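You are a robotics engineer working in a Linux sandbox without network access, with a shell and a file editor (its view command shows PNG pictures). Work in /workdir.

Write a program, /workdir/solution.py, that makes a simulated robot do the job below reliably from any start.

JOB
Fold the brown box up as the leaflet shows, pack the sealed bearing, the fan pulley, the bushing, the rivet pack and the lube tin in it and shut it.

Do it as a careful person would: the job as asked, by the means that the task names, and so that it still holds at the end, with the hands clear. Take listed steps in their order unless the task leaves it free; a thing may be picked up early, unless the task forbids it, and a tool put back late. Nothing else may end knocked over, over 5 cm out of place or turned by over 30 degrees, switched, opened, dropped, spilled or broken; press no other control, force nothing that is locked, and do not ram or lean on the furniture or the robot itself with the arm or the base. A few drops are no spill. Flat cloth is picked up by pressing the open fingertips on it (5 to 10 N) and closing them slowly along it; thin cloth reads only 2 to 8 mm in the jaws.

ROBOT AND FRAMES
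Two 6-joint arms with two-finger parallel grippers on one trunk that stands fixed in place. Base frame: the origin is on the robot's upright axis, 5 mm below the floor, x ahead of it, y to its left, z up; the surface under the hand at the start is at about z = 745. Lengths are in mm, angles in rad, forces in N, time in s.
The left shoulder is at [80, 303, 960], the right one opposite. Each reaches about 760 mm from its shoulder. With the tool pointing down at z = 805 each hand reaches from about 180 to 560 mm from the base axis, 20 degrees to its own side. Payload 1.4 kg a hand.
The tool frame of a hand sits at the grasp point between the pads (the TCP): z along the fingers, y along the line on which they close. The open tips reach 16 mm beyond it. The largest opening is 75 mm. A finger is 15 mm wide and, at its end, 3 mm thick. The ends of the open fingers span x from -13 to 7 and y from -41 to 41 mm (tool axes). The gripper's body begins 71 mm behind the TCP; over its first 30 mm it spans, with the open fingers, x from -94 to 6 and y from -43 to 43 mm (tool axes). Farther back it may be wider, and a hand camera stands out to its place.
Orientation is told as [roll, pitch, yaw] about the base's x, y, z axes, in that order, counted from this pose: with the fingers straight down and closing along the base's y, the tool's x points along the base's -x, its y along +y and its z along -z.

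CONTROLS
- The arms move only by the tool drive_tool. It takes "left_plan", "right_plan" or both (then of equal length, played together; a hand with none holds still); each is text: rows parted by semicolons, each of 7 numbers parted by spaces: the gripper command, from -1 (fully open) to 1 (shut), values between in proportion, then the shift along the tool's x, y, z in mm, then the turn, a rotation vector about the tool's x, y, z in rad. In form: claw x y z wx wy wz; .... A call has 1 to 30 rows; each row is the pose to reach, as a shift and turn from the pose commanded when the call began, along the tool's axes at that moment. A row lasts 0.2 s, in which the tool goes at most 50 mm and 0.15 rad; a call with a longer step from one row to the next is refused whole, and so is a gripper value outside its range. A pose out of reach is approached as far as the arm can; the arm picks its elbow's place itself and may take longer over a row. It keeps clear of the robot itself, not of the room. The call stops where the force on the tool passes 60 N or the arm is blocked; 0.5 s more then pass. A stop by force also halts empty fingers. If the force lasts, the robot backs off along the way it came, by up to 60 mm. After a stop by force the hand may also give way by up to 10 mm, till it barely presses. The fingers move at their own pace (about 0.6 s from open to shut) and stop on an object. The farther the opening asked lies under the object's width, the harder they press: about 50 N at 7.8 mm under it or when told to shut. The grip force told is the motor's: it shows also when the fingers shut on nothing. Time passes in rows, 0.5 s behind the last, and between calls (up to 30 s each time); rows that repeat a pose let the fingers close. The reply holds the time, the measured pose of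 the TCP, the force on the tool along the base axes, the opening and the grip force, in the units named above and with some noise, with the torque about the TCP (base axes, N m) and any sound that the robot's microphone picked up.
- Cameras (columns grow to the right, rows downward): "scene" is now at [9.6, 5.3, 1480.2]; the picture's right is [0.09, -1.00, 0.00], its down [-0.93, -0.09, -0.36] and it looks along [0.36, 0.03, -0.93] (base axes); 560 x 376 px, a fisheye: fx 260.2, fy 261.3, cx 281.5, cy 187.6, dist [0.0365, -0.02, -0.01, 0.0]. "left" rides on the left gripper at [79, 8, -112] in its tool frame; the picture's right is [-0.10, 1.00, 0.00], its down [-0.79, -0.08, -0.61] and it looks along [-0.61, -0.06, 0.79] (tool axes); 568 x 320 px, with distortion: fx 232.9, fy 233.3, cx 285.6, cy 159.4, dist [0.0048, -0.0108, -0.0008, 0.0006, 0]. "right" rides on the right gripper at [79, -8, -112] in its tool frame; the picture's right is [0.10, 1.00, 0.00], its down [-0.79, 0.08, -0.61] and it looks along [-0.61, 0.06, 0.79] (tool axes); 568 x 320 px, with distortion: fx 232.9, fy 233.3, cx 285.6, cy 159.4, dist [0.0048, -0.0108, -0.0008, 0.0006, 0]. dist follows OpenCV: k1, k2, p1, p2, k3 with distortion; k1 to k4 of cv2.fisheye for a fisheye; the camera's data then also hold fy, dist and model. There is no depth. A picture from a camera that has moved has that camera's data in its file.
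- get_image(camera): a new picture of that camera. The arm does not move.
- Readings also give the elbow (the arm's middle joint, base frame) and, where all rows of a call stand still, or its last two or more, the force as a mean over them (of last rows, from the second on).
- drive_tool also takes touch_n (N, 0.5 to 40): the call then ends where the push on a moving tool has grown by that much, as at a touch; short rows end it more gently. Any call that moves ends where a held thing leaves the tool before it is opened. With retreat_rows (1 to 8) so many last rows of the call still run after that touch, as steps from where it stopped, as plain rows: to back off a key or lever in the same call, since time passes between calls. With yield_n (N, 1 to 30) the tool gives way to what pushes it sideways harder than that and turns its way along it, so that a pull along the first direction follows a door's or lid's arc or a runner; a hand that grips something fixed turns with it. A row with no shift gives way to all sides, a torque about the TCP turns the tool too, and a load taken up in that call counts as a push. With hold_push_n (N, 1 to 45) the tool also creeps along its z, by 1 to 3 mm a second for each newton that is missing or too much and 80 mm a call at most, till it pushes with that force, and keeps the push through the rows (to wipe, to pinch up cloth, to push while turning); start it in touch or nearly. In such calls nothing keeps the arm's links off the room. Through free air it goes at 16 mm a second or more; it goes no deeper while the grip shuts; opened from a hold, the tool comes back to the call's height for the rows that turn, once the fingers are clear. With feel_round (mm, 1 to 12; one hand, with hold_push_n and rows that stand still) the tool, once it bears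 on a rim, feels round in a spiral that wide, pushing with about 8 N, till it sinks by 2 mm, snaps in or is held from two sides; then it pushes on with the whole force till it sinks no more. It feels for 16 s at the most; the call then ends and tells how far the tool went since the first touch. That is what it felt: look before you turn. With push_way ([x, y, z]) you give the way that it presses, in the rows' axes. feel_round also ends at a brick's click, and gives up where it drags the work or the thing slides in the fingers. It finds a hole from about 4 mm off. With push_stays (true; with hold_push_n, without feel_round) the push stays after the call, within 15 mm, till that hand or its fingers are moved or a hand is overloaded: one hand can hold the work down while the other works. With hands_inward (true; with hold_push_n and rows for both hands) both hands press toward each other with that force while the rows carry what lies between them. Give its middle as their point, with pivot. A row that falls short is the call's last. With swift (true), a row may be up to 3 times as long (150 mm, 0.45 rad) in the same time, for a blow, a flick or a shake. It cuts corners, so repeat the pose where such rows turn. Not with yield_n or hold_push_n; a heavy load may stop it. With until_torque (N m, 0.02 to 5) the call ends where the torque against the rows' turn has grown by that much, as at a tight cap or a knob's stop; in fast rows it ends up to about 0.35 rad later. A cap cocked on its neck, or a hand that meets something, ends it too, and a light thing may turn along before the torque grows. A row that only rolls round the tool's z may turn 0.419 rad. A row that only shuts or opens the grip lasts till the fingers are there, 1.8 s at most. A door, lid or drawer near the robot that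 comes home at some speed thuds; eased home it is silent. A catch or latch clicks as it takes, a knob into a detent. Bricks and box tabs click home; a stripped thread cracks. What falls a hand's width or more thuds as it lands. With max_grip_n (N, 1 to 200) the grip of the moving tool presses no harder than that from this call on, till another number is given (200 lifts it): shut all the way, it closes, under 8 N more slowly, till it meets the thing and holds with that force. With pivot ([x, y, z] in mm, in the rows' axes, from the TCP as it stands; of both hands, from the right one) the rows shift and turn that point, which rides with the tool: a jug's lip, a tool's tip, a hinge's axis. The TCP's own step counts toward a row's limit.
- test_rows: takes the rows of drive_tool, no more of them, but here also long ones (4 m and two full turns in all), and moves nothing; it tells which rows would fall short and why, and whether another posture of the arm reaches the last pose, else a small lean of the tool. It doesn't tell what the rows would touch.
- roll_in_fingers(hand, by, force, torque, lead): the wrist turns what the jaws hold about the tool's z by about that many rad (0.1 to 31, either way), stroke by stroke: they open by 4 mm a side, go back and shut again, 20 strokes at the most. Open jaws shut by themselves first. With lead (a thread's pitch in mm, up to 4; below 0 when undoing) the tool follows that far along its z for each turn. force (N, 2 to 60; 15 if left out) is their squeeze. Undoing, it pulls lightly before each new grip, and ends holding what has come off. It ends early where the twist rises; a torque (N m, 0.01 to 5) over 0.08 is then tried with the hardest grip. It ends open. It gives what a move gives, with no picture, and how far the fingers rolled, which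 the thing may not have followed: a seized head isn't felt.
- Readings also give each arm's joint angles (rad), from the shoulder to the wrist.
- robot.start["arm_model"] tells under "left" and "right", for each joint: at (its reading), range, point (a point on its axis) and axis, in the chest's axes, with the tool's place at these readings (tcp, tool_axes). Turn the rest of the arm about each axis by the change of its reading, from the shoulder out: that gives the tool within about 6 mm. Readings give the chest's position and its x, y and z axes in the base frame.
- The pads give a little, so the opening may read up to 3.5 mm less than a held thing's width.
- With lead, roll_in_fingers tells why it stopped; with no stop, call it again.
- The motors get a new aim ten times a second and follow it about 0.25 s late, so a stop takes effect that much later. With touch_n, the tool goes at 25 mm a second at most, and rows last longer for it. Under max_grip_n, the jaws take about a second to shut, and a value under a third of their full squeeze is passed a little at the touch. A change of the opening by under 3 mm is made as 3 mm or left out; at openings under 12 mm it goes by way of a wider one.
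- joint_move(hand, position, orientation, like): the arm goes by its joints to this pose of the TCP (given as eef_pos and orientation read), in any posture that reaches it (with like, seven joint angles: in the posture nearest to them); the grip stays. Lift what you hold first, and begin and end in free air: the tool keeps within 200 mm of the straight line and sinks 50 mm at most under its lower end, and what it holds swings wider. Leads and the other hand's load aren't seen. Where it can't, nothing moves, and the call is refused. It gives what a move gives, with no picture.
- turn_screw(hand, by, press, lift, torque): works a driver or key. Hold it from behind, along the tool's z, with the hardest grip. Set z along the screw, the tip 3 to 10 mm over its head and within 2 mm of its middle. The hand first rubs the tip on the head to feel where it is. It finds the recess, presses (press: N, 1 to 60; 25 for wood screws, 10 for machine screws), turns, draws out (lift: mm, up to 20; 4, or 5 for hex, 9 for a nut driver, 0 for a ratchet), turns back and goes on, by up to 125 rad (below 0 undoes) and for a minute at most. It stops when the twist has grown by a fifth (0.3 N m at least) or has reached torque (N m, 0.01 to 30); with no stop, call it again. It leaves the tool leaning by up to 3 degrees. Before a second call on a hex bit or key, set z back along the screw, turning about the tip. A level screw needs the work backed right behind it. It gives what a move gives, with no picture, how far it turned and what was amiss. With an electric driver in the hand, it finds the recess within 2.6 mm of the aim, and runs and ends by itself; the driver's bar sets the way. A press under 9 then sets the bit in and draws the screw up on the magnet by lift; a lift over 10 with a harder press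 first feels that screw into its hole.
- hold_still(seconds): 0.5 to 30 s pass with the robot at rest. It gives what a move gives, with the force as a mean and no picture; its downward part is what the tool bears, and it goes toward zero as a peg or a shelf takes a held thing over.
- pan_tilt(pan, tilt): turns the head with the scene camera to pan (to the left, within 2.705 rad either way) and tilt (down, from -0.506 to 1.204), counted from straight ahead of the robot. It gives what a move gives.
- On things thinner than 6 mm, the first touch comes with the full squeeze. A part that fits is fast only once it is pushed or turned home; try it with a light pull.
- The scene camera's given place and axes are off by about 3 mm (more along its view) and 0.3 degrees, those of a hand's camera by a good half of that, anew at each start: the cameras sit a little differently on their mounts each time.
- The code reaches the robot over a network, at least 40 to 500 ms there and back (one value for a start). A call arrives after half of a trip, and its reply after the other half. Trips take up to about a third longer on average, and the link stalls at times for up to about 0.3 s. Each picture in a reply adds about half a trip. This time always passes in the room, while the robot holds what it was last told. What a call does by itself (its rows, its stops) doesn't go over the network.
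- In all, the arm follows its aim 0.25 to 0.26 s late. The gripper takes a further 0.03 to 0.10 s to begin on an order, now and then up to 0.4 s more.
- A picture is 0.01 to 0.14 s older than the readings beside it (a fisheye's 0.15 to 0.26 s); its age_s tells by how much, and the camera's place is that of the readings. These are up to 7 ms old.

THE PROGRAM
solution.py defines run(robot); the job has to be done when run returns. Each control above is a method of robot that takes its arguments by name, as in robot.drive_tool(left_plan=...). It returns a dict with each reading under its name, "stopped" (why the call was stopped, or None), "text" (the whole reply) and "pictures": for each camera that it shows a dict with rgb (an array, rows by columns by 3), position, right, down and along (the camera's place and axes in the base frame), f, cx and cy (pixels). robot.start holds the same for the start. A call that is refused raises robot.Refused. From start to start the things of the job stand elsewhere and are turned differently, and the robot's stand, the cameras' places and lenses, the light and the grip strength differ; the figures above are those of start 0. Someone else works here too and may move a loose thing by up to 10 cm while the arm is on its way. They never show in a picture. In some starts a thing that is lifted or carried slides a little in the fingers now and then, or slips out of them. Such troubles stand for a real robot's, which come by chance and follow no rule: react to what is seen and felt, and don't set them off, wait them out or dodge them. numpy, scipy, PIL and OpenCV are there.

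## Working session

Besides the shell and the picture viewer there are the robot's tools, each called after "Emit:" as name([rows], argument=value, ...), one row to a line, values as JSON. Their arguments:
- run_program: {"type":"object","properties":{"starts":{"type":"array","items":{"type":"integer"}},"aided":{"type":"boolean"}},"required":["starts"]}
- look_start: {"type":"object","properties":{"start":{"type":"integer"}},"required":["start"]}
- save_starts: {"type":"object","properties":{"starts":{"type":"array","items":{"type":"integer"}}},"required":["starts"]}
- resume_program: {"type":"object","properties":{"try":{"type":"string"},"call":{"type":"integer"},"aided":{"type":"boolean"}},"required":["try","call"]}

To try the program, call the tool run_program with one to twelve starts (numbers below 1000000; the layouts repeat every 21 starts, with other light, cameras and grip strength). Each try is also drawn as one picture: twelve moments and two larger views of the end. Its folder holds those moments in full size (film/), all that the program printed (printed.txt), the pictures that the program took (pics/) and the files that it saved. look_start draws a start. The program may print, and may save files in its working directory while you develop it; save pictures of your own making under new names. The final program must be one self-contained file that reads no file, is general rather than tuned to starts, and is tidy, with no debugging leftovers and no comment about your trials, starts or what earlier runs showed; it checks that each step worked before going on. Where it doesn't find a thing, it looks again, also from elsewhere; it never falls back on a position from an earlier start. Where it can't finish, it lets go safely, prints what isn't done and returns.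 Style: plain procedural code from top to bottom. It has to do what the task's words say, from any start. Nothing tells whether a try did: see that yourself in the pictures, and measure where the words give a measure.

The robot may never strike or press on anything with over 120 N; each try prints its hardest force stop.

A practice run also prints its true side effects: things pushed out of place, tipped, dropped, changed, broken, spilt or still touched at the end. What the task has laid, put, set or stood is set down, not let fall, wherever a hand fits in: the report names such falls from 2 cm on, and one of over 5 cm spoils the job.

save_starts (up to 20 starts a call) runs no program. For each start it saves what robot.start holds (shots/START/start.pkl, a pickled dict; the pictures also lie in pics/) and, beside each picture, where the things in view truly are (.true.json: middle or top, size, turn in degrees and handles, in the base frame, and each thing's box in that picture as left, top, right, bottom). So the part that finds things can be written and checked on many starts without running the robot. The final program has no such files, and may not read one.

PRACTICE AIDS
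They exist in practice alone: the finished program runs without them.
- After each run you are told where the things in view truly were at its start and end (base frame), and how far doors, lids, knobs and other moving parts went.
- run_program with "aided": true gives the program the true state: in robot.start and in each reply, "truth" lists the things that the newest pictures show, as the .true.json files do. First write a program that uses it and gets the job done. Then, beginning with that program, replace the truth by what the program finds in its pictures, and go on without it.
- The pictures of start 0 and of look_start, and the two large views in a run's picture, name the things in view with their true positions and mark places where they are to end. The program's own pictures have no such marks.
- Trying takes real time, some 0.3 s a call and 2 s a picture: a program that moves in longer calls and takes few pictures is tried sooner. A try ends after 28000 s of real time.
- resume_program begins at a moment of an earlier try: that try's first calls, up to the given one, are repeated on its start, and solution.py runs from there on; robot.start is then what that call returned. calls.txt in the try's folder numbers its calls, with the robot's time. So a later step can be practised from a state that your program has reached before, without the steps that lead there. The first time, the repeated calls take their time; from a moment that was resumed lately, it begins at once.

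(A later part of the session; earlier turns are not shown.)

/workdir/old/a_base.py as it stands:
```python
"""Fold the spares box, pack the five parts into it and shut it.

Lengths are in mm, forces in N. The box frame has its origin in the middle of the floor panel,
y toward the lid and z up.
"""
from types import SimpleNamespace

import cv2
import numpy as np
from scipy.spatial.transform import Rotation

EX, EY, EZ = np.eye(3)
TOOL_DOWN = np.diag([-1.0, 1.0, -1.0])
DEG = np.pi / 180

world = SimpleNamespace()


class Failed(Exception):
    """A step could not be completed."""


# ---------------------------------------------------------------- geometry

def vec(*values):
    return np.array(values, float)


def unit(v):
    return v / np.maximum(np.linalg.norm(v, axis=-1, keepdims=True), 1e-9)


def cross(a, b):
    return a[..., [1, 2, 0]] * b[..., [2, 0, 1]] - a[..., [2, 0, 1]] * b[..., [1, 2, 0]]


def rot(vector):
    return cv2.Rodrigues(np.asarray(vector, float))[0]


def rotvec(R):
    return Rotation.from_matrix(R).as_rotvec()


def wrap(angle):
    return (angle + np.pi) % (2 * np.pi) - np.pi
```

```bash
cd /workdir && cat src/h_fold.py
```

```text
# ---------------------------------------------------------------- working with a holding hand

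HOLD_GAP = 60.0
PITCHES = np.arange(-20, 41, 10) * DEG


def fingertip(y=0.0, pitch=1.0):
    """The lowest point of a finger whose pad is at this y, in the tool frame."""
    return vec(1 + 6 * np.clip(pitch / 0.1, -1, 1), y, 16)


def holding(spots, press):
    """The task of pressing both fingertips on flat card, at one of these places in the box frame."""
    def keys(x, y, heading, pitch):
        point = place(box_point(x, y, CARD / 2), hand_axes(blend(EX, EY, heading), pitch),
                      fingertip(0, pitch), HOLD_GAP, -press * EZ)
        return [shifted(point, 70 * EZ), shifted(point, 0), point]

    options = [(*spot, heading, pitch) for spot, heading, pitch
               in product(spots, np.arange(0, 360, 30) * DEG, vec(-20, 15, 35) * DEG)]
    return options, keys, lambda x, y, *_: spots[x, y]


def choose_pair(what, task, helping, moving):
    """The best options for a task and for the other hand's task that helps it."""
    pairs = []
    for rating, arm, option in ranked(*task, blocks=part_blocks(), touched=card_blocks(moving), count=5):
        if pairs and max(pair[0] for pair in pairs) > rating - 0.1:
            break
        blocks, guarded = part_blocks() + card_blocks(flat_panels()), []
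        for p, R, gap, force in task[1](*option):
            q = true_joints_for(arm, p, R)
            blocks, guarded = blocks + arm_blocks(arm, q), guarded + guard_blocks(arm, q, gap, force)
        for second, _, help_option in ranked(*helping, [other(arm)], blocks, guarded=guarded):
            pairs.append((min(rating, second) + 0.2 * (rating + second - 6), arm, option, help_option))
    if not pairs:
        raise Failed("the arms have no room to " + what)
    rating, arm, option, help_option = max(pairs, key=lambda pair: pair[0])
    log("pair", what, arm.hand, np.round(option, 2).tolist(), np.round(help_option, 2).tolist(), round(rating - 2, 2))  # DEV
    return arm, option, help_option


def take_places(what, task, helping, moving):
    """Put the helping hand in its place and bring the other to the start of its task."""
    arm, option, help_option = choose_pair(what, task, helping, moving)
    first, *others = helping[1](*help_option)
    travel(other(arm), first)
    move(other(arm), *others)
    travel(arm, task[1](*option)[0])
    look(arm)
    return arm, option


def work(arm, points, step=6.0, **options):
    """Follow a path while the holding hand leans against its sideways force."""
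    path, holder = through(arm.aim, points, step), other(arm)
    p, R, gap, force = holder.aim
    leaning = [(p, R, gap, np.r_[-0.8 * point[3][:2], force[2:]]) for point in path]
    play_joints([track(arm, path), track(holder, leaning)], **options)
    arm.aim, holder.aim = path[-1], leaning[-1]


def bend(arm, points, stride=5):
    """Work along points a few at a time, and adjust their forces by how far the hand lags or leads."""
    effort, efforts = 1.0, []
    for first in range(0, len(points), stride):
        work(arm, [(p, R, gap, force * np.repeat((effort, 1), 3))
                   for p, R, gap, force in points[first:first + stride]], 9)
        q = true_joints(arm)
        push = joint_loads(arm, q, arm.aim[3])[1]
        lag = push @ (true_joints_for(arm, *arm.aim[:2]) - q) / (push @ (push / STIFFNESS) + 0.02)
        efforts.append("%.1f %s" % (effort * (1 + lag), trs(world.last)))  # DEV
        effort = np.clip(effort * (1 + 0.7 * lag), 0.4, 1.8)
    log(" | ".join(efforts))  # DEV


def leave(arm):
    """Take both hands away from the box and see how it stands."""
    rest(arm)
    holder = other(arm)
    if not at_rest(holder):
        move(holder, shifted(holder.aim, 0), shifted(holder.aim, 70 * EZ), step=20)
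        rest(holder)
    look()


def look(arm=None):
    for camera in [item for item in [None] + world.arms if item is not arm] + [arm]:  # DEV
        take_view(camera)  # DEV
    print("L%d" % world.robot.n, *[f"{k}={v:.0f}" for k, v in TRUE.items() if k != "box" and abs(world.x[crease(MY[k])] / DEG - v) > 2])  # DEV
    for k, v in TRUE.items():  # DEV
        if k != "box": expect(MY[k], v * DEG, 0.01)  # DEV
    world.x[[66, 67, 69]] = TRUE["box"][0] - 2, TRUE["box"][1] + 2.5, TRUE["box"][3] * DEG  # DEV


def slide_box(pose):
    """Press both fingertips on the floor panel and take the box to this x, y and yaw."""
    start = world.x[BOX].copy()
    change = vec(*(pose[:2] - start[:2]), 0, wrap(pose[2] - start[3]))

    def at(option, share, press):
        x, y, heading, pitch = option
        now = start + share * change
        return place(now[:3] + turn(EZ, now[3]) @ vec(x, y, CARD / 2), hand_axes(blend(EX, EY, now[3] + heading), pitch),
                     fingertip(0, pitch), 75.0, -press * EZ)

    def keys(*option):
        return [shifted(at(option, 0, 0), 70 * EZ), at(option, 0, 9), at(option, 0.5, 9), at(option, 1, 9)]

    options = list(product((-30, 0, 30), (-25, 0, 25), np.arange(0, 360, 30) * DEG, vec(-20, 10, 35) * DEG))
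    arm, option = choose("slide the box", options, keys, lambda x, y, *_: np.hypot(x, y) / 100,
                         blocks=part_blocks(), touched=[])
    travel(arm, keys(*option)[0])
    move(arm, at(option, 0, 0), at(option, 0, 9), step=12)
    move(arm, *[at(option, share, 9) for share in np.linspace(0, 1, 7)[1:]], step=8, hold=2)
    move(arm, at(option, 1, 0), shifted(at(option, 1, 0), 70 * EZ), step=12)
    world.x[BOX] = start + change
    leave(arm)


def expect(name, angle, spread=7 * DEG):
    """Forget what was known of a crease, and take it to be near this angle."""
    index = crease(name)
    world.x[index], world.spread[index], world.spread[:, index] = angle, 0, 0
    world.spread[index, index] = spread ** 2


def angle_of(name):
    return world.x[crease(name)]


# ---------------------------------------------------------------- folding

CREASE_MOMENT = 1.05            # N mm for each mm of a crease that is being folded
SET = 0.59                      # the share of a fold that stays when it has been held for some seconds
PINCH_PRESS = 33.0


def crease_point(name, option, finger, spot, roll, gap, force=(0, 0)):
    """The jaws lie across a crease, with the tip of the outer (1) or inner (-1) finger at a spot.

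    The spot and the force are counted outward and upward from the crease; the roll leans the hand inward.
    """
    along, flip, pitch = option
    hinge, axis, outward, up = hinge_frame(name)
    R = turn(axis, roll) @ hand_axes(flip * outward, pitch)
    return place(hinge + along * axis + spot[0] * outward + spot[1] * up, R,
                 fingertip(finger * flip * gap / 2, pitch), gap, force[0] * outward + force[1] * up)


def crease_options(alongs, *more):
    return list(product(alongs, (1, -1), PITCHES, *more))


def crease_cost(along, flip, pitch, roll=-0.35):
    return abs(along) / 200 + abs(pitch - 0.2) / 2 + abs(roll + 0.35) / 2


def polar(radius, angle):
    return radius * vec(np.cos(angle), np.sin(angle))


def pinch_point(name, option, anchor, roll, gap, press=0.0, order=None):
    """The inner fingertip stands this far inside a crease, and the hand is rolled about it."""
    p, R, _, force = crease_point(name, option, -1, (-anchor, CARD / 2), roll, gap, (0, -press))
    return p, R, order or gap, force


def pinch_task(name, width, roll):
    def keys(*option):
        return [shifted(pinch_point(name, option, 67 - width, 15 * DEG, 75), 55 * EZ),
                pinch_point(name, option, 67 - width, 0, 75, PINCH_PRESS),
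                pinch_point(name, option, 67 - width, roll, 65, PINCH_PRESS - 4),
                pinch_point(name, option, 45, 28 * DEG, 25, PINCH_PRESS - 4)]

    return crease_options((-25, 0, 25)), keys, crease_cost


def pinch(arm, name, option, width, start, angle, roll):
    """One stroke toward an angle: one fingertip pins the card while the other carries the panel's edge over.

    Returns the angle that the stroke should have reached.
    """
    anchor = min(67 - width * np.cos(start), 48)
    drop = np.clip(7 - width * np.sin(start), -2, 3.2)

    def at(*arguments):
        return pinch_point(name, option, anchor, *arguments)

    rolls = np.linspace(0, roll, 8)[1:]
    slants = np.arcsin(np.minimum(np.sin(start) + anchor / width * np.sin(rolls), 0.995))
    gaps = anchor * np.cos(rolls) + width * np.cos(slants)
    least = anchor * np.cos(roll) + max(width * np.cos(angle - roll), 2) + 1
    tilt = -drop / 75
    move(arm, shifted(at(0, 75), 45 * EZ), shifted(at(tilt, 75), 8 * EZ), step=10, free=True)
    move(arm, *[at(tilt, 75, press) for press in (0, 4, PINCH_PRESS)], step=3)
    for _ in range(3):
        short = drop + 75 * option[1] * tool_pose(arm)[1][2, 1]
        if short < 1.4 or drop < 0:
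            break
        log("short %.1f" % short)  # DEV
        tilt -= (short - 0.6) / 75
        move(arm, at(tilt, 75, PINCH_PRESS))
    first = grip(arm, 40, 18 if start < 15 * DEG else 11)
    move(arm, *[at(now, gap, PINCH_PRESS, max(gap - 14, least)) for now, gap in zip(rolls, gaps)], step=8)
    if anchor > 37 and angle > roll + np.pi / 2:
        gap = (anchor * np.sin(angle) + CARD / 2 * (1 + np.cos(angle))) / np.sin(angle - roll)
        move(arm, at(roll, gap, PINCH_PRESS, gap - 2), step=3, hold=2, max_grip_n=25)
        reached = angle
    else:
        reached = min(roll + slants[-1], angle)
    call("hold_still", seconds=8 if reached == angle else 2)
    show(arm, "pinch %.0f %s want %.0f" % (anchor, [first, arm.read_gap], reached / DEG), fingertip(-option[1] * arm.read_gap / 2, option[2]))  # DEV
    move(arm, at(roll - 3 * DEG, 75, 20), at(roll - 11 * DEG, 75, 3), shifted(at(15 * DEG, 75), 6 * EZ), step=5)
    move(arm, shifted(at(15 * DEG, 75), 55 * EZ), free=True)
    return reached


def fold_panel(name, angle):
    """Fold a panel to an angle, stroke by stroke."""
    width = PANELS[name].width * world.x[SIZE]
    task = pinch_task(name, width, 31 * DEG)
    arm, option = choose("fold the " + name, *task, blocks=part_blocks())
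    travel(arm, task[1](*option)[0])
    look(arm)
    for _ in range(6):
        reached = pinch(arm, name, option, width, angle_of(name), angle, 31 * DEG)
        expect(name, reached * (SET if reached == angle else 0.53))
        look(arm)
        if reached == angle:
            break
    leave(arm)


def lift_inner_wall():
    task = pinch_task("wall top", 53, 42 * DEG)
    arm, option = choose("lift the inner wall", *task, blocks=part_blocks())
    travel(arm, task[1](*option)[0])
    look(arm)
    expect("inner wall", 0.5 * pinch(arm, "wall top", option, 53, front_angles()[1], 75 * DEG, 42 * DEG))
    look(arm)
    leave(arm)


def fold_ear(name, angle, spots):
    """Take an ear loosely between the jaws from above and twist it round its crease, with its side wall upright."""
    side = PANELS[name].parent
    start, first_side = angle_of(name), angle_of(side)

    def at(option, now, gap=8.0, side_angle=np.pi / 2):
        flip, lean, heading = option
        hinge, axis, outward, inward = hinge_frame(name, with_angles({side: side_angle}))
        along = blend(outward, inward, now)
        R = turn(blend(EX, EY, heading), lean) @ hand_axes(flip * unit(cross(along, EZ)))
        return place(hinge + 37 * along, R, vec(-8, 0, 16), gap + 20 * abs(R[:, 1] @ axis))

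    def keys(*option):
        first = at(option, start, 30, first_side)
        return [shifted(first, 55 * EZ), first] + [at(option, now) for now in np.linspace(start, angle, 4)[1:]]

    options = list(product((1, -1), vec(0, 7, 14, 20) * DEG, np.arange(-150, -29, 30) * DEG))
    arm, option = take_places("fold the " + name, (options, keys, lambda _, lean, __: 2 * lean),
                              holding(spots, 18), [name])
    move(arm, keys(*option)[1], at(option, start), step=10, hold=1, free=True, max_grip_n=40)
    work(arm, [at(option, now) for now in np.linspace(start, angle, 19)], 14)
    show(arm, "ear", vec(-8, 0, 16))  # DEV
    call("hold_still", seconds=7)
    stays = SET * (angle - 5 * DEG)
    work(arm, [at(option, now, gap) for now, gap in np.linspace((angle, 8), (stays, 36), 8)[1:]], 16)
    move(arm, shifted(arm.aim, 40 * EZ), shifted(arm.aim, 60 * EZ, 75))
    expect(name, stays)
    loosen(crease(side), 3 * DEG)
    look(arm)
    leave(arm)


FRONT = ["front wall", "wall top", "inner wall"]


def crease_path(name, option, finger, steps):
    return [crease_point(name, option, finger, spot, roll * DEG, gap, force) for spot, roll, gap, force in steps]


def front_angles():
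    wall, top, inner = (world.x[crease(name)] for name in FRONT)
    return wall, top + inner


FLOOR_SPOTS = {(x, y): abs(x) / 200 for x in (-30, 0, 30) for y in (25, 50)}


def raise_front():
    """Take the lifted inner wall between the pads and carry it up till the front wall stands."""
    wall, hem = front_angles()

    def at(option, wall, gap=0.0, pull=0.0):
        slope = 48 * DEG + wall / 2
        return crease_point("front wall", option, 1, polar(55, wall) + polar(27, slope), slope - np.pi / 2, gap,
                            polar(pull, wall + np.pi / 2))

    def under(option, away):
        slope = max(wall + hem, 50 * DEG)
        edge = polar(55, wall) + polar(46, wall + hem) - (0, CARD / 2)
        spot = edge - polar(min((edge[1] - 1) / np.sin(slope), 22), slope) + away
        return crease_point("front wall", option, 1, spot, slope - np.pi / 2, 36)

    def keys(*option):
        return [under(option, (35, 45)), under(option, (2, 0)), at(option, 60 * DEG, 40),
                at(option, 90 * DEG)]

    arm, option = take_places("raise the front wall", (crease_options((-25, 0, 25)), keys, crease_cost),
                              holding(FLOOR_SPOTS, 25), FRONT)
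    move(arm, under(option, (24, 1)), step=10, free=True)
    move(arm, under(option, (1, 0)), step=5)
    show(arm, "under", fingertip(option[1] * 18, option[2]))  # DEV
    work(arm, between(arm.aim, at(option, wall), 8), max_grip_n=30, hold=2)
    show(arm, "clamp %s" % arm.read_gap, fingertip(0, option[2]))  # DEV
    bend(arm, [at(option, now, pull=3.5) for now in np.linspace(wall + 0.1, 90 * DEG, 15)])
    call("hold_still", seconds=7)
    work(arm, [at(option, now * DEG) for now in (80, 70, 60)], 12)
    grip(arm, 40, 30)
    move(arm, shifted(arm.aim, 45 * EZ, 75))
    expect("front wall", 48 * DEG)
    expect("inner wall", hem)
    look(arm)
    leave(arm)


def roll_hem():
    """Push the inner wall over the ears with one fingertip, the other finger outside, and squeeze it home."""
    first_wall, first_hem = front_angles()

    def at(option, wall, hem, effort=1.0, away=(0, 0)):
        spot = polar(55, wall) + polar(35, wall + hem) + polar(CARD / 2, wall + hem - np.pi / 2) + away
        roll = np.interp(hem / DEG, (80, 140), (-25, 0)) * DEG
        gap = max((55 * np.cos(wall) + 5 - spot[0]) / np.cos(roll), 38 if hem < np.pi / 2 else 0)
        force = effort * polar(np.interp(wall + hem, (100 * DEG, 170 * DEG), (1.5, 6)),
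                               min(wall + hem + 10 * DEG, np.pi) + np.pi / 2)
        return crease_point("front wall", option, -1, spot, roll, gap, force)

    def keys(*option):
        return [at(option, first_wall, first_hem, 0, (15, 40)), at(option, first_wall, first_hem, 0, (15, 0)),
                at(option, np.pi / 2, np.pi / 2), at(option, np.pi / 2, 150 * DEG)]

    arm, option = take_places("roll the inner wall over", (crease_options((-15, 0, 15)), keys, crease_cost),
                              holding(FLOOR_SPOTS, 25), FRONT)
    move(arm, keys(*option)[1], step=10, free=True, max_grip_n=25)
    states = [(wall, hem, effort) for wall, hem, effort
              in np.linspace((first_wall, first_hem, 0.5), (80 * DEG, 55 * DEG, 1), 8)] \
        + [(83 * DEG, hem, 1.2) for hem in np.linspace(60 * DEG, 120 * DEG, 12)]
    work(arm, [at(option, *state) for state in states], 9)
    work(arm, crease_path("front wall", option, -1, [(spot, -8, 34, (2, -12)) for spot in ((-32, 36), (-22, 22))]),
         2, hold=3)
    show(arm, "down %s" % arm.read_gap, fingertip(-option[1] * arm.read_gap / 2, option[2]))  # DEV
    work(arm, crease_path("front wall", option, 1, [((1.5, 20), -3, 0, (0, -10))]), 3, max_grip_n=200, hold=5)
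    show(arm, "squeeze %s" % arm.read_gap, fingertip(-option[1] * arm.read_gap / 2, option[2]))  # DEV
    clicks = world.clicks
    for roll in (20, 24, 28):
        if world.clicks - clicks >= 2:
            break
        work(arm, crease_path("front wall", option, 0, [((-3.5, 20), 0, 17, (0, 0)), ((-3.5, 28), -3, 17, (0, 4))]),
             3, hold=2)
        grip(arm, 0, 35)
        p, R, gap, force = crease_point("front wall", option, 0, (-2, 27), roll * DEG, 0, (0, -12))
        work(arm, [(p, R, gap, force - np.r_[0, 0, 0, 55 * option[1] * EY])], 3, hold=10)
        show(arm, "roll %s" % arm.read_gap, fingertip(-option[1] * arm.read_gap / 2, option[2]))  # DEV
    call("hold_still", seconds=4)
    work(arm, [shifted(arm.aim, 0, 40)] + crease_path("front wall", option, 0, [((-3.5, 28), 0, 40, (0, 0))]), 4)
    move(arm, shifted(arm.aim, 65 * EZ, 75))
    for name in FRONT + ["left side", "right side", "left front ear", "right front ear"]:
        expect(name, np.pi / 2, DEG)
    look(arm)
    leave(arm)


LID = ["back wall", "lid", "flap", "left wing", "right wing"]


def lid_angles():
    return vec(world.x[crease("back wall")], world.x[crease("lid")])


def lid_ridge(wall, lid):
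    """Where the flap's crease is, counted from the back wall's crease."""
    return polar(48, wall) + polar(173, wall + lid)


TRAY_SPOTS = {(x, y): abs(x) / 200 for x in (-30, 0, 30) for y in (-40, -20, 0, 30)}


def lift_lid():
    """Lift the lid by its upright flap, so that a finger gets under it."""
    flap, top = world.x[crease("flap")], 70 * DEG

    def at(option, slope, gap):
        roll = max(slope + flap - 92 * DEG, -40 * DEG)
        spot = lid_ridge(0.8 * slope, 0.2 * slope) + polar(18, slope + flap) + polar(min(gap / 2, 9), roll)
        return crease_point("back wall", option, 1, spot, roll, gap)

    def keys(*option):
        first = at(option, 0, 30)
        return [shifted(first, -55 * first[1][:, 2]), first, at(option, top, 0)]

    arm, option = take_places("lift the lid", (crease_options((-25, 0, 25)), keys, crease_cost),
                              holding(TRAY_SPOTS, 15), LID)
    move(arm, at(option, 0, 30), step=10, free=True)
    grip(arm, 0, 20)
    work(arm, [at(option, now, 0) for now in np.linspace(0, top, 10)], 15)
    call("hold_still", seconds=7)
    work(arm, [at(option, now, 0) for now in np.linspace(top, 0.35 * top, 6)], 15)
    grip(arm, 40, 20)
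    move(arm, shifted(arm.aim, -50 * arm.aim[1][:, 2], 75))
    expect("back wall", 26 * DEG)
    expect("lid", 0, 3 * DEG)
    look(arm)
    leave(arm)


def lid_push(option, angles, away=0.0, force=(0, 0), gap=0.0):
    """A fingertip lies against the lid's outer face near the flap; the other one takes over as the lid sinks."""
    along, twist, pitch = option
    hinge, axis, outward, up = hinge_frame("back wall")
    slope = np.sum(angles)
    lean = np.interp(slope / DEG, (20, 90), (36, 25)) * DEG
    spot = lid_ridge(*angles) - polar(26, max(slope, np.pi / 2 - lean)) + polar(CARD / 2 + away, slope - np.pi / 2)
    R = turn(axis, -lean - 17 * DEG * abs(np.sin(twist))) @ turn(outward, pitch) @ turn(EZ, twist) @ hand_axes(-axis)
    first, second = (vec(6 * np.cos(twist), side * np.sign(twist) * gap / 2, 16) for side in (1, -1))
    normal = blend(outward, up, slope - np.pi / 2)
    sunk = max(normal @ R @ (first - second), 0)
    tip = hinge + along * axis + spot[0] * outward + max(spot[1], 14) * up + sunk * normal
    return tip - R @ first, R, gap, np.r_[force[0] * outward + force[1] * up, second if sunk else first]


LID_OPTIONS = list(product((-20, 0, 20), vec(-90, -60, -30, 0, 30, 60, 90) * DEG, vec(-25, -12, 0, 12, 25) * DEG))


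def lid_cost(along, _, pitch):
    return abs(along) / 100 + abs(pitch) / 2


def raise_back():
    """Push the lid up from behind till the back wall stands, and keep it there to set the creases."""
    start, end = np.minimum(lid_angles(), vec(20, 0) * DEG), vec(90, 25) * DEG

    def keys(*option):
        first = lid_push(option, start, 12)
        return [shifted(first, 45 * hinge_frame("back wall")[2] + 15 * EZ), first,
                lid_push(option, end / 2), lid_push(option, end)]

    arm, option = take_places("raise the back wall", (LID_OPTIONS, keys, lid_cost), holding(TRAY_SPOTS, 15), LID)
    move(arm, keys(*option)[1], step=10, free=True)
    work(arm, [lid_push(option, now) for now in np.r_[np.linspace(start, (end[0], 15 * DEG), 14), [end]]], 14)
    call("hold_still", seconds=9)
    work(arm, [lid_push(option, now) for now in np.linspace(end, 0.4 * end, 8)], 25)
    move(arm, shifted(arm.aim, 60 * hinge_frame("back wall")[2]))
    expect("back wall", 48 * DEG)
    expect("lid", 11 * DEG, 4 * DEG)
    leave(arm)


def tuck_point(along, spot, force=(0, 0), pitch=42 * DEG):
    """The fingers' long edges face the front wall; the spot is their lower end's y and z in the box frame."""
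    R = box_pose()[1]
    return place(box_point(along, *spot), hand_axes(-R[:, 0], pitch), vec(-8, 0, 16), 40.0, R @ vec(0, *force))


def fence():
    """The task of standing the fingertips against the outside of the front wall."""
    def keys(along):
        return [tuck_point(along, (-130, 70)), tuck_point(along, (-95, 30), pitch=52 * DEG)]

    return [(-20,), (0,), (20,)], keys, lambda along: abs(along) / 100


def shut_lid():
    """Swing the lid over, bend its flap in behind the front wall and press it home."""
    start, over = np.minimum(lid_angles(), vec(45, 8) * DEG), vec(90, 45) * DEG

    def at(option, lid, force=(0, 0)):
        return lid_push(option, vec(90, lid) * DEG, 0, force, 55)

    def keys(*option):
        first = lid_push(option, start, 20, gap=55)
        return [shifted(first, 45 * hinge_frame("back wall")[2]), first, at(option, 45), at(option, 90, (-10, -20))]

    def both(front_point, back_point, rows):
        paths = between(front.aim, front_point, rows), between(back.aim, back_point, rows)
        play_joints([track(front, paths[0]), track(back, paths[1])])
        front.aim, back.aim = front_point, back_point
        show(front, "f", vec(-8, 0, 16)); show(back, " b", back.aim[3][3:]); take_view(front)  # DEV

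    options = [option for option in LID_OPTIONS if abs(option[1]) > 1]
    back, option = take_places("shut the lid", (options, keys, lid_cost), fence(), LID)
    front = other(back)
    move(back, keys(*option)[1], step=10, free=True)
    move(back, *[lid_push(option, now, gap=55) for now in np.linspace(start, over, 8)[1:]], step=14)
    both(tuck_point(0, (-105, 35), pitch=52 * DEG), at(option, 56, (0, -2)), 4)
    both(tuck_point(0, (-130, 85)), at(option, 67, (0, -2)), 6)
    look(front)
    lid, flap = angle_of("lid") / DEG, angle_of("flap") / DEG

    def on_flap(lid, flap, away=0.0):
        slope = (90 + lid + flap) * DEG
        return (91.5, 0) + lid_ridge(np.pi / 2, lid * DEG) + polar(30, slope) + polar(CARD / 2 + away, slope - np.pi / 2)

    move(front, tuck_point(0, on_flap(lid, flap, 20)), tuck_point(0, on_flap(lid, flap, 5)), step=6)
    show(front, "near %s" % on_flap(lid, flap, 5), vec(-8, 0, 16)); take_view(front)  # DEV
    both(tuck_point(0, on_flap(lid, 85), (4, 1)), at(option, 67, (-2, -4)), 4)
    both(tuck_point(0, on_flap(69, 106), (7, 1)), at(option, 69, (-4, -5)), 4)
    both(tuck_point(0, on_flap(76, 102), (7, 1)), at(option, 77, (-4, -6)), 5)
    both(tuck_point(0, (-80, 62), (6, 4)), at(option, 88, (-4, -26)), 5)
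    both(tuck_point(0, (-86, 66), (0, 0)), at(option, 88, (0, -26)), 4)
    both(tuck_point(0, (-125, 80)), at(option, 88, (0, -20)), 5)
    call("hold_still", seconds=8)
    move(back, shifted(back.aim, 0), shifted(back.aim, 80 * EZ), step=5)
    show(back, "off")  # DEV
    leave(back)
```

```bash
cd /workdir && cat src/a_base.py src/b_arm.py src/c_box.py src/d_room.py
```

```text
"""Fold the spares box, pack the five parts into it and shut it.

Lengths are in mm, forces in N, angles in rad. The box frame has its origin in the middle of the
floor panel, y toward the lid and z up. Most geometry functions also take stacks of their arguments.
"""
import re
from itertools import product
from types import SimpleNamespace

import cv2
import numpy as np
from scipy.spatial.transform import Rotation

EX, EY, EZ = np.eye(3)
TOOL_DOWN = np.diag([-1.0, 1.0, -1.0])
DEG = np.pi / 180

world = SimpleNamespace()


class Failed(Exception):
    """A step could not be completed."""


# ---------------------------------------------------------------- geometry

def vec(*values):
    return np.array(values, float)


def norm(v):
    return np.sqrt(dot(v, v))


def dot(a, b):
    return (a * b).sum(-1)


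def unit(v):
    return v / np.maximum(norm(v), 1e-9)[..., None]


def cross(a, b):
    return a[..., [1, 2, 0]] * b[..., [2, 0, 1]] - a[..., [2, 0, 1]] * b[..., [1, 2, 0]]


def apply(R, v):
    return (R @ v[..., None])[..., 0]


def inverse(R):
    return np.swapaxes(R, -1, -2)


def blend(a, b, angle):
    """The direction that lies at this angle from a toward b."""
    return np.cos(angle)[..., None] * a + np.sin(angle)[..., None] * b


def rot(vector):
    angle = norm(vector)[..., None, None]
    K = cross(np.eye(3), unit(vector)[..., None, :])
    return np.eye(3) + np.sin(angle) * K + (1 - np.cos(angle)) * (K @ K)


def turn(axis, angle):
    return rot(axis * np.asarray(angle)[..., None])


def rotvec(R):
    return Rotation.from_matrix(R).as_rotvec()


def wrap(angle):
    return (angle + np.pi) % (2 * np.pi) - np.pi


# ---------------------------------------------------------------- arm model

JOINTS = [0, 1, 3, 4, 5, 6]
SHOULDER = vec(60, 300, 0)                              # the left one, from the chest
SHOULDER_OUT, UPPER_ARM, FOREARM, FOREARM_BEND, WRIST = 20, 264, 252.2, 0.2402, 74
WRIST_TO_TCP = vec(44, 0, 166.3)
LINK_MASS = vec(0.1, 1.4, 1.0, 0.45, 0.35, 0.9)
STIFFNESS = vec(80, 80, 80, 10, 10, 10)                 # N m per rad of command lead
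FRICTION = vec(7, 5, 9, 13, 17, 12) * 1e-3              # lead that sets an unloaded joint moving
LOAD_FRICTION = vec(2, 2.4, 2.2, 12, 12, 12) * 1e-3     # more lead per N m of load
LASH_TORQUE = vec(0.3, 0.3, 0.3, 0.1, 0.1, 0.1)
NO_FORCE = np.zeros(6)                                  # a force, and the tool point it acts at

# An arm's calibration: joint zeros, flex, backlash, shoulder shift and tilt, camera mount.
ZERO, FLEX, LASH, SHIFT, TILT, MOUNT = (slice(0, 6), slice(6, 12), slice(12, 18), slice(18, 21),
                                        slice(21, 24), slice(24, 30))
CAL_MEAN = np.r_[np.zeros(6), -1e-3 * vec(1, 1, 1, 5, 5, 5), np.full(6, -1e-3), np.zeros(12)]
CAL_SPREAD = np.r_[vec(20, 20, 20, 45, 45, 45) * 1e-3, vec(0.5, 0.5, 0.6, 3, 3, 3) * 1e-3,
                   np.full(6, 1e-3), 12, 10, 8, 0.015, 0.015, 1e-4, 1.8, 1.8, 2.0, np.full(3, 0.004)]


def make_arm(start, hand, first_index):
    side = 1 if hand == "left" else -1
    arm = SimpleNamespace(
        hand=hand, side=side, cal=slice(first_index, first_index + len(CAL_MEAN)),
        shoulder=np.array(start["chest position"]) + SHOULDER * [1, side, 1],
        limits=np.array(start["arm_model"][hand]["range"])[JOINTS],
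        extra=np.zeros((2, 6)), gap=75.0, way=np.zeros(6), load=None, load_size=0.0)
    read_arm(arm, start)
    arm.command = arm.q.copy()
    return arm


def chain(arm, q):
    """Nominal tool position and axes, joint points and joint axes."""
    q1, q2, q3, q4, q5, q6 = np.moveaxis(q, -1, 0)
    out, across = blend(EX, EY, -arm.side * q1), blend(EY, -EX, -arm.side * q1)
    shoulder = arm.shoulder + SHOULDER_OUT * out
    elbow = shoulder + UPPER_ARM * blend(EZ, out, q2)
    wrist = elbow + FOREARM * blend(EZ, out, q2 + q3 - FOREARM_BEND)
    ahead = blend(EZ, out, q2 + q3 + q4)
    under = cross(across, ahead)
    hand = wrist + WRIST * ahead
    z = blend(ahead, across, arm.side * (q5 - np.pi / 2))
    x = blend(under, cross(z, under), -arm.side * q6)
    R = np.stack([x, cross(z, x), z], -1)
    points = np.stack([arm.shoulder + 0 * out, shoulder, elbow, wrist, hand, hand], -2)
    axes = np.stack([0 * out - arm.side * EZ, across, across, across, -arm.side * under,
                     -arm.side * z], -2)
    return hand + R @ WRIST_TO_TCP, R, points, axes


def solve_joints(arm, p, R):
    """Nominal inverse kinematics; a pose beyond the reach gives an elbow bent the wrong way."""
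    hand = p - R @ WRIST_TO_TCP - arm.shoulder
    heading = np.arctan2(hand[..., 1], hand[..., 0])
    out, across = blend(EX, EY, heading), blend(EY, -EX, heading)
    x, z = R[..., 0], R[..., 2]
    slope = np.pi - np.arctan2(dot(z, out), -z[..., 2])
    ahead = blend(EZ, out, slope)
    under = cross(across, ahead)
    wrist = hand - WRIST * ahead - SHOULDER_OUT * out
    cosine = (dot(wrist, wrist) - UPPER_ARM ** 2 - FOREARM ** 2) / (2 * UPPER_ARM * FOREARM)
    bend = np.arccos(np.minimum(cosine, 1)) - np.maximum(cosine - 1, 0)
    q2 = np.arctan2(dot(wrist, out), wrist[..., 2]) \
        - np.arctan2(FOREARM * np.sin(bend), UPPER_ARM + FOREARM * np.cos(bend))
    q3 = bend + FOREARM_BEND
    return np.stack([-arm.side * heading, q2, q3, slope - q2 - q3,
                     np.pi / 2 + arm.side * np.arcsin(np.clip(dot(z, across), -1, 1)),
                     -arm.side * np.arctan2(dot(x, cross(z, under)), dot(x, under))], -1)


def joint_loads(arm, q, force=NO_FORCE):
    """Motor torques that bear the arm's weight, and those that exert a force at the fingertips."""
    p, R, points, axes = chain(arm, q)
    centres = (points[..., [1, 1, 2, 4, 5, 5], :] + points[..., [1, 2, 3, 4, 5, 5], :]) / 2
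    centres[..., 5, :] += R @ vec(12, 0, 45)
    outer = np.triu(np.ones((6, 6))) * LINK_MASS
    weight = 9.81e-3 * cross(axes, outer @ centres - outer.sum(1)[:, None] * points)[..., 2]
    contact = (p + apply(R, force[..., 3:]))[..., None, :]
    return weight, 1e-3 * dot(cross(axes, contact - points), force[..., None, :3])


def strain(arm, q, push):
    """How near a push comes to the command lead at which the robot takes the arm for blocked."""
    lead = push / STIFFNESS
    return np.maximum(np.abs(lead).max(-1) / 0.29, norm(chain(arm, q + lead)[0] - chain(arm, q)[0]) / 160)


def joint_error(cal, torque):
    """True minus read joint angles."""
    return cal[..., ZERO] + cal[..., FLEX] * torque + cal[..., LASH] * np.tanh(torque / LASH_TORQUE)


def true_chain(arm, q, cal=None):
    """Tool position, tool axes and joint points in the room, for true joint angles."""
    cal = world.x[arm.cal] if cal is None else cal
    p, R, points, _ = chain(arm, q)
    tilt, origin = rot(cal[..., TILT]), arm.shoulder + cal[..., SHIFT]
    return (apply(tilt, p - arm.shoulder) + origin, tilt @ R,
            (points - arm.shoulder) @ inverse(tilt) + origin[..., None, :])


def true_joints_for(arm, p, R):
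    cal = world.x[arm.cal]
    back = rot(-cal[TILT])
    return solve_joints(arm, apply(back, p - cal[SHIFT] - arm.shoulder) + arm.shoulder, back @ R)


def motor_torque(arm):
    return joint_loads(arm, arm.q)[0] + STIFFNESS * (arm.command - arm.q)


def true_joints(arm):
    return arm.q + joint_error(world.x[arm.cal], motor_torque(arm))


def tool_pose(arm):
    return true_chain(arm, true_joints(arm))[:2]


def tool_point(arm, point):
    p, R = tool_pose(arm)
    return p + R @ point


def read_arm(arm, reply):
    arm.read_p = np.array(reply[arm.hand + "_eef_pos"])
    arm.read_R = Rotation.from_euler("xyz", reply[arm.hand + "_orientation"]).as_matrix() @ TOOL_DOWN
    arm.q = solve_joints(arm, arm.read_p, arm.read_R)
    arm.read_gap = reply[arm.hand + "_finger_gap"]
    arm.read_grip = reply[arm.hand + "_grip_force"]


# ---------------------------------------------------------------- box model

CARD = 3.0


def panel(name, parent, hinge, outward, outline):
    outline = np.c_[outline, np.zeros(len(outline))]
    if cross(outline, np.roll(outline, -1, 0))[:, 2].sum() < 0:
        outline = outline[::-1]
    hinge = vec(*hinge, 0)
    return SimpleNamespace(name=name, parent=parent, hinge=hinge, outward=outward, outline=outline,
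                           axis=cross(outward, EZ), width=((outline - hinge) @ outward).max())


def blank_panels():
    """The panels of the flat blank, each after the one that it hangs on."""
    def whole(*half):
        return list(half) + [(-x, y) for x, y in half[::-1]]

    panels = [
        panel("floor", None, (0, 0), EY, whole((101.5, -91.5), (101.5, 91.5))),
        panel("front wall", "floor", (0, -91.5), -EY, whole((103, -91.5), (103, -139.5))),
        panel("wall top", "front wall", (0, -139.5), -EY, whole((99.5, -139.5), (99.5, -146.4))),
        panel("inner wall", "wall top", (0, -146.4), -EY, whole((99.5, -146.4), (98, -192.7))),
        panel("back wall", "floor", (0, 91.5), EY, whole((101, 91.5), (101, 139.6))),
        panel("lid", "back wall", (0, 139.6), EY, whole((96.5, 139.6), (96.5, 312.6))),
        panel("flap", "lid", (0, 312.6), EY, whole((90.5, 312.6), (79, 352.5)))]
    for side, sign in (("left", -1), ("right", 1)):
        for name, parent, hinge, outward, outline in (
                ("side", "floor", (101.5, 0), EX,
                 [(101.5, -88.2), (149.6, -88.2), (149.6, 88.2), (101.5, 88.2)]),
                ("front ear", side + " side", (127, -88.2), -EY,
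                 [(105.5, -88.2), (105.5, -146), (139, -146), (148.7, -127), (148.7, -88.2)]),
                ("back ear", side + " side", (126, 88.2), EY,
                 [(104.5, 88.2), (104.5, 144), (138, 144), (147.3, 125), (147.3, 88.2)]),
                ("wing", "lid", (96.5, 240), EX,
                 [(96.5, 145), (108, 151), (121, 163), (135.5, 190), (135.5, 292), (96.5, 307)])):
            panels.append(panel(side + " " + name, parent, vec(*hinge) * [sign, 1],
                                outward * [sign, 1, 1], np.array(outline) * [sign, 1]))
    for index, item in enumerate(panels):
        item.index = index
    return {item.name: item for item in panels}


PANELS = blank_panels()

# The estimated state: both arms' calibration, the head camera's error, and the box's pose,
# its size against the drawing and its crease angles.
HEAD, BOX, SIZE, CREASES = slice(60, 66), slice(66, 70), 70, slice(71, 71 + len(PANELS))


def crease(name):
    """Where a panel's angle is kept in the state."""
    return CREASES.start + PANELS[name].index


def box_pose(x=None):
    x = world.x if x is None else x
    return x[..., BOX][..., :3], turn(EZ, x[..., BOX][..., 3])


def box_point(*point):
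    origin, R = box_pose()
    return origin + world.x[SIZE] * R @ vec(*point)


def panel_frames(x):
    """For each panel, the shift and turn that take it from the flat blank to its place."""
    frames = {"floor": box_pose(x)}
    for item in list(PANELS.values())[1:]:
        shift, R = frames[item.parent]
        turned = R @ turn(item.axis, x[..., crease(item.name)])
        frames[item.name] = shift + x[..., SIZE, None] * ((R - turned) @ item.hinge), turned
    return frames


def hinge_frame(name, x=None):
    """A crease's middle and axis, the direction of its panel when flat, and the parent's normal."""
    item = PANELS[name]
    shift, R = panel_frames(world.x if x is None else x)[item.parent]
    return shift + world.x[SIZE] * R @ item.hinge, R @ item.axis, R @ item.outward, R[:, 2]


def panel_point(name, point, x=None):
    """Where a point of the flat blank is now."""
    shift, R = panel_frames(world.x if x is None else x)[name]
    return shift + world.x[SIZE] * R @ point


def with_angles(angles):
    x = world.x.copy()
    for name, angle in angles.items():
        x[crease(name)] = angle
    return x


# ---------------------------------------------------------------- clearance

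# Balls that cover a finger (y counted from its pad) and the rest of a hand, in the tool frame.
FINGER_BALLS = vec((1, 2, 11, 5), (1, 5, -8, 6), (-20, 5, -10, 6), (-2, 9, -32, 9), (-22, 9, -32, 9),
                   (-44, 9, -35, 9), (-6, 17, -60, 13), (-44, 17, -60, 13), (-80, 17, -66, 13))
HAND_BALLS = vec(*[(x, y, -89, 20) for x in (-13, -44, -75) for y in (-24, 24)],
                 (-44, 0, -122, 35), (12, 0, -125, 18), (48, 0, -125, 14), (88, 0, -120, 26))
LINK_BALLS = [(4, 4, 0, 38), (3, 4, 0.5, 38), (3, 3, 0, 42), (2, 3, 0.75, 48), (2, 3, 0.5, 55),
              (2, 3, 0.25, 55), (2, 2, 0, 55), (1, 2, 0.6, 50)]
FINGER_COUNT = 2 * len(FINGER_BALLS)
BALL_RADII = np.r_[FINGER_BALLS[:, 3], FINGER_BALLS[:, 3], HAND_BALLS[:, 3], vec(*LINK_BALLS)[:, 3]]
# The robot keeps its two arms' commanded poses about this far apart; it does not count the cameras.
GUARD_RADII = BALL_RADII + np.r_[np.full(FINGER_COUNT + 8, 8), -80, -80, 10, 10, 10, 25, 30, 30, 25, 10]


def block(centre, half, R=np.eye(3), pad=0.0):
    return np.r_[centre, half, pad, R.ravel()]


BODY_BLOCKS = [block((0, 0, 700), (160, 400, 193), pad=15), block((0, 0, 1200), (60, 70, 400), pad=20)]


def arm_balls(arm, q, gap):
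    p, R, points = true_chain(arm, q)
    finger = FINGER_BALLS[:, :3] + EY * (gap + 0 * q[..., 0])[..., None, None] / 2
    hand = np.concatenate([finger, finger * [1, -1, 1], 0 * finger[..., :1, :] + HAND_BALLS[:, :3]], -2)
    links = np.stack([points[..., a, :] * (1 - t) + points[..., b, :] * t for a, b, t, _ in LINK_BALLS], -2)
    return np.concatenate([hand @ inverse(R) + p[..., None, :], links], -2)


def card_blocks(but=()):
    blocks = []
    for name, (shift, R) in panel_frames(world.x).items():
        outline = world.x[SIZE] * PANELS[name].outline
        low, high = outline.min(0), outline.max(0)
        if name not in but:
            blocks.append(block(shift + R @ (low + high) / 2, (high - low + CARD * EZ) / 2, R))
    return blocks


def flat_panels():
    return [name for name, (_, R) in panel_frames(world.x).items() if R[2, 2] > 0.99]


def table_height():
    return world.x[BOX][2] - CARD / 2


def table_block():
    return block((0, 0, table_height() - 200), (2000, 2000, 200))


def part_blocks(but=None):
    return [block(part.centre, part.size / 2, turn(EZ, part.yaw))
            for part in world.parts.values() if part is not but]


def fixed_blocks():
    return BODY_BLOCKS + world.furniture


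def other(arm):
    return world.arms[arm is world.arms[0]]


def arm_blocks(arm, q=None):
    """An arm as an obstacle, with the margin that the robot keeps between its two arms."""
    balls = arm_balls(arm, true_joints(arm) if q is None else q, arm.gap)
    return [block(centre, (0, 0, 0), pad=radius + 15) for centre, radius in zip(balls, BALL_RADII)]


def guard_blocks(arm, q, gap, force):
    balls = arm_balls(arm, q + joint_loads(arm, q, force)[1] / STIFFNESS, gap)
    return [block(centre, (0, 0, 0), pad=radius) for centre, radius in zip(balls, GUARD_RADII)]


def distance(points, blocks):
    """How far each point is from the nearest block."""
    nearest = np.full(points.shape[:-1], 1e4)
    for item in blocks:
        over = np.abs((points - item[:3]) @ item[7:].reshape(3, 3)) - item[3:6]
        outside = np.maximum(over, 0)
        depth = np.minimum(np.maximum(np.maximum(over[..., 0], over[..., 1]), over[..., 2]), 0)
        nearest = np.minimum(nearest, np.sqrt(np.einsum("...i,...i", outside, outside)) + depth - item[6])
    return nearest


def clearance(arm, q, gap, blocks, touched=()):
    """The least room around an arm. Its fingers may meet the touched blocks."""
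    balls = arm_balls(arm, q, gap)
    room = distance(balls, blocks)
    room[..., FINGER_COUNT:] = np.minimum(room[..., FINGER_COUNT:],
                                          distance(balls[..., FINGER_COUNT:, :], touched))
    return (room - BALL_RADII).min(-1)


def joint_margin(arm, q):
    """The least angle left to a joint's stop; 150 mm of spare reach count as one rad."""
    read = q - world.x[arm.cal][ZERO]
    low = np.maximum(arm.limits[:, 0], [-2, -2, 0, -2, 0.15, -3])
    high = np.minimum(arm.limits[:, 1], [2, 3, 3, 2, np.pi - 0.15, 3])
    bend = q[..., 2] - FOREARM_BEND
    spare = (UPPER_ARM + FOREARM) * bend * np.abs(bend) / 8
    return np.minimum(np.minimum(read - low, high - read).min(-1), spare / 150)


def stack(paths):
    """Paths of equal length as arrays of positions, axes, gaps and forces."""
    return [np.array([[point[k] for point in path] for path in paths], float) for k in range(4)]


def rate(arm, keys, costs, blocks, touched, guarded, keep=60):
    """Rate stacked key poses by their room at the joints and around the arm; under 0 is unusable."""
    p, R, gap, force = keys
    q = true_joints_for(arm, p, R)
    ease = (joint_margin(arm, q).min(-1) - 0.05) / 0.2
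    ease[np.abs(np.diff(q, axis=-2)).max((-1, -2), initial=0) > 2.2] = -1
    rating = np.full(ease.shape, -1.0)
    order = np.argsort(costs - np.minimum(ease, 1), kind="stable")
    order = order[ease[order] > 0]
    for first in range(0, len(order), keep):
        some = order[first:first + keep]
        if rating.max() >= min(ease[some[0]], 1) - costs[some[0]] + 2:
            break
        push = joint_loads(arm, q[some], force[some])[1]
        aim = q[some] + push / STIFFNESS
        worst = np.minimum.reduce([
            (1.25 - strain(arm, q[some], push).max(-1)) / 0.25,
            ease[some], (joint_margin(arm, aim).min(-1) - 0.04) / 0.15,
            (clearance(arm, q[some], gap[some], blocks, touched).min(-1) - 2) / 20,
            clearance(arm, aim, gap[some], BODY_BLOCKS).min(-1) / 10])
        apart = (distance(arm_balls(arm, aim, gap[some]), guarded) - GUARD_RADII).min((-1, -2))
        merit = np.minimum(worst, 1) + np.minimum(apart / 40 - 1, 0) - costs[some]
        rating[some] = np.where(worst > 0, np.maximum(merit + 2, 0.01), -1)
    return rating


def ranked(options, keys_of, cost_of, arms=None, blocks=(), touched=None, guarded=(), count=1):
    """Each arm's best (rating, arm, option) for a motion whose key poses depend on the option."""
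    keys, costs = stack([keys_of(*option) for option in options]), vec(*[cost_of(*o) for o in options])
    touched = (card_blocks() if touched is None else touched) + [table_block()]
    found = []
    for arm in arms or world.arms:
        rating = rate(arm, keys, costs, fixed_blocks() + list(blocks), touched, guarded)
        found += [(rating[k], arm, options[k]) for k in np.argsort(-rating)[:count] if rating[k] > 0]
    return sorted(found, key=lambda item: -item[0])


def choose(what, *arguments, **options):
    found = ranked(*arguments, **options)
    if not found:
        raise Failed("no arm has room to " + what)
    log("choose", what, found[0][1].hand, np.round(found[0][2], 2).tolist(), round(found[0][0] - 2, 2))  # DEV
    return found[0][1:]
```

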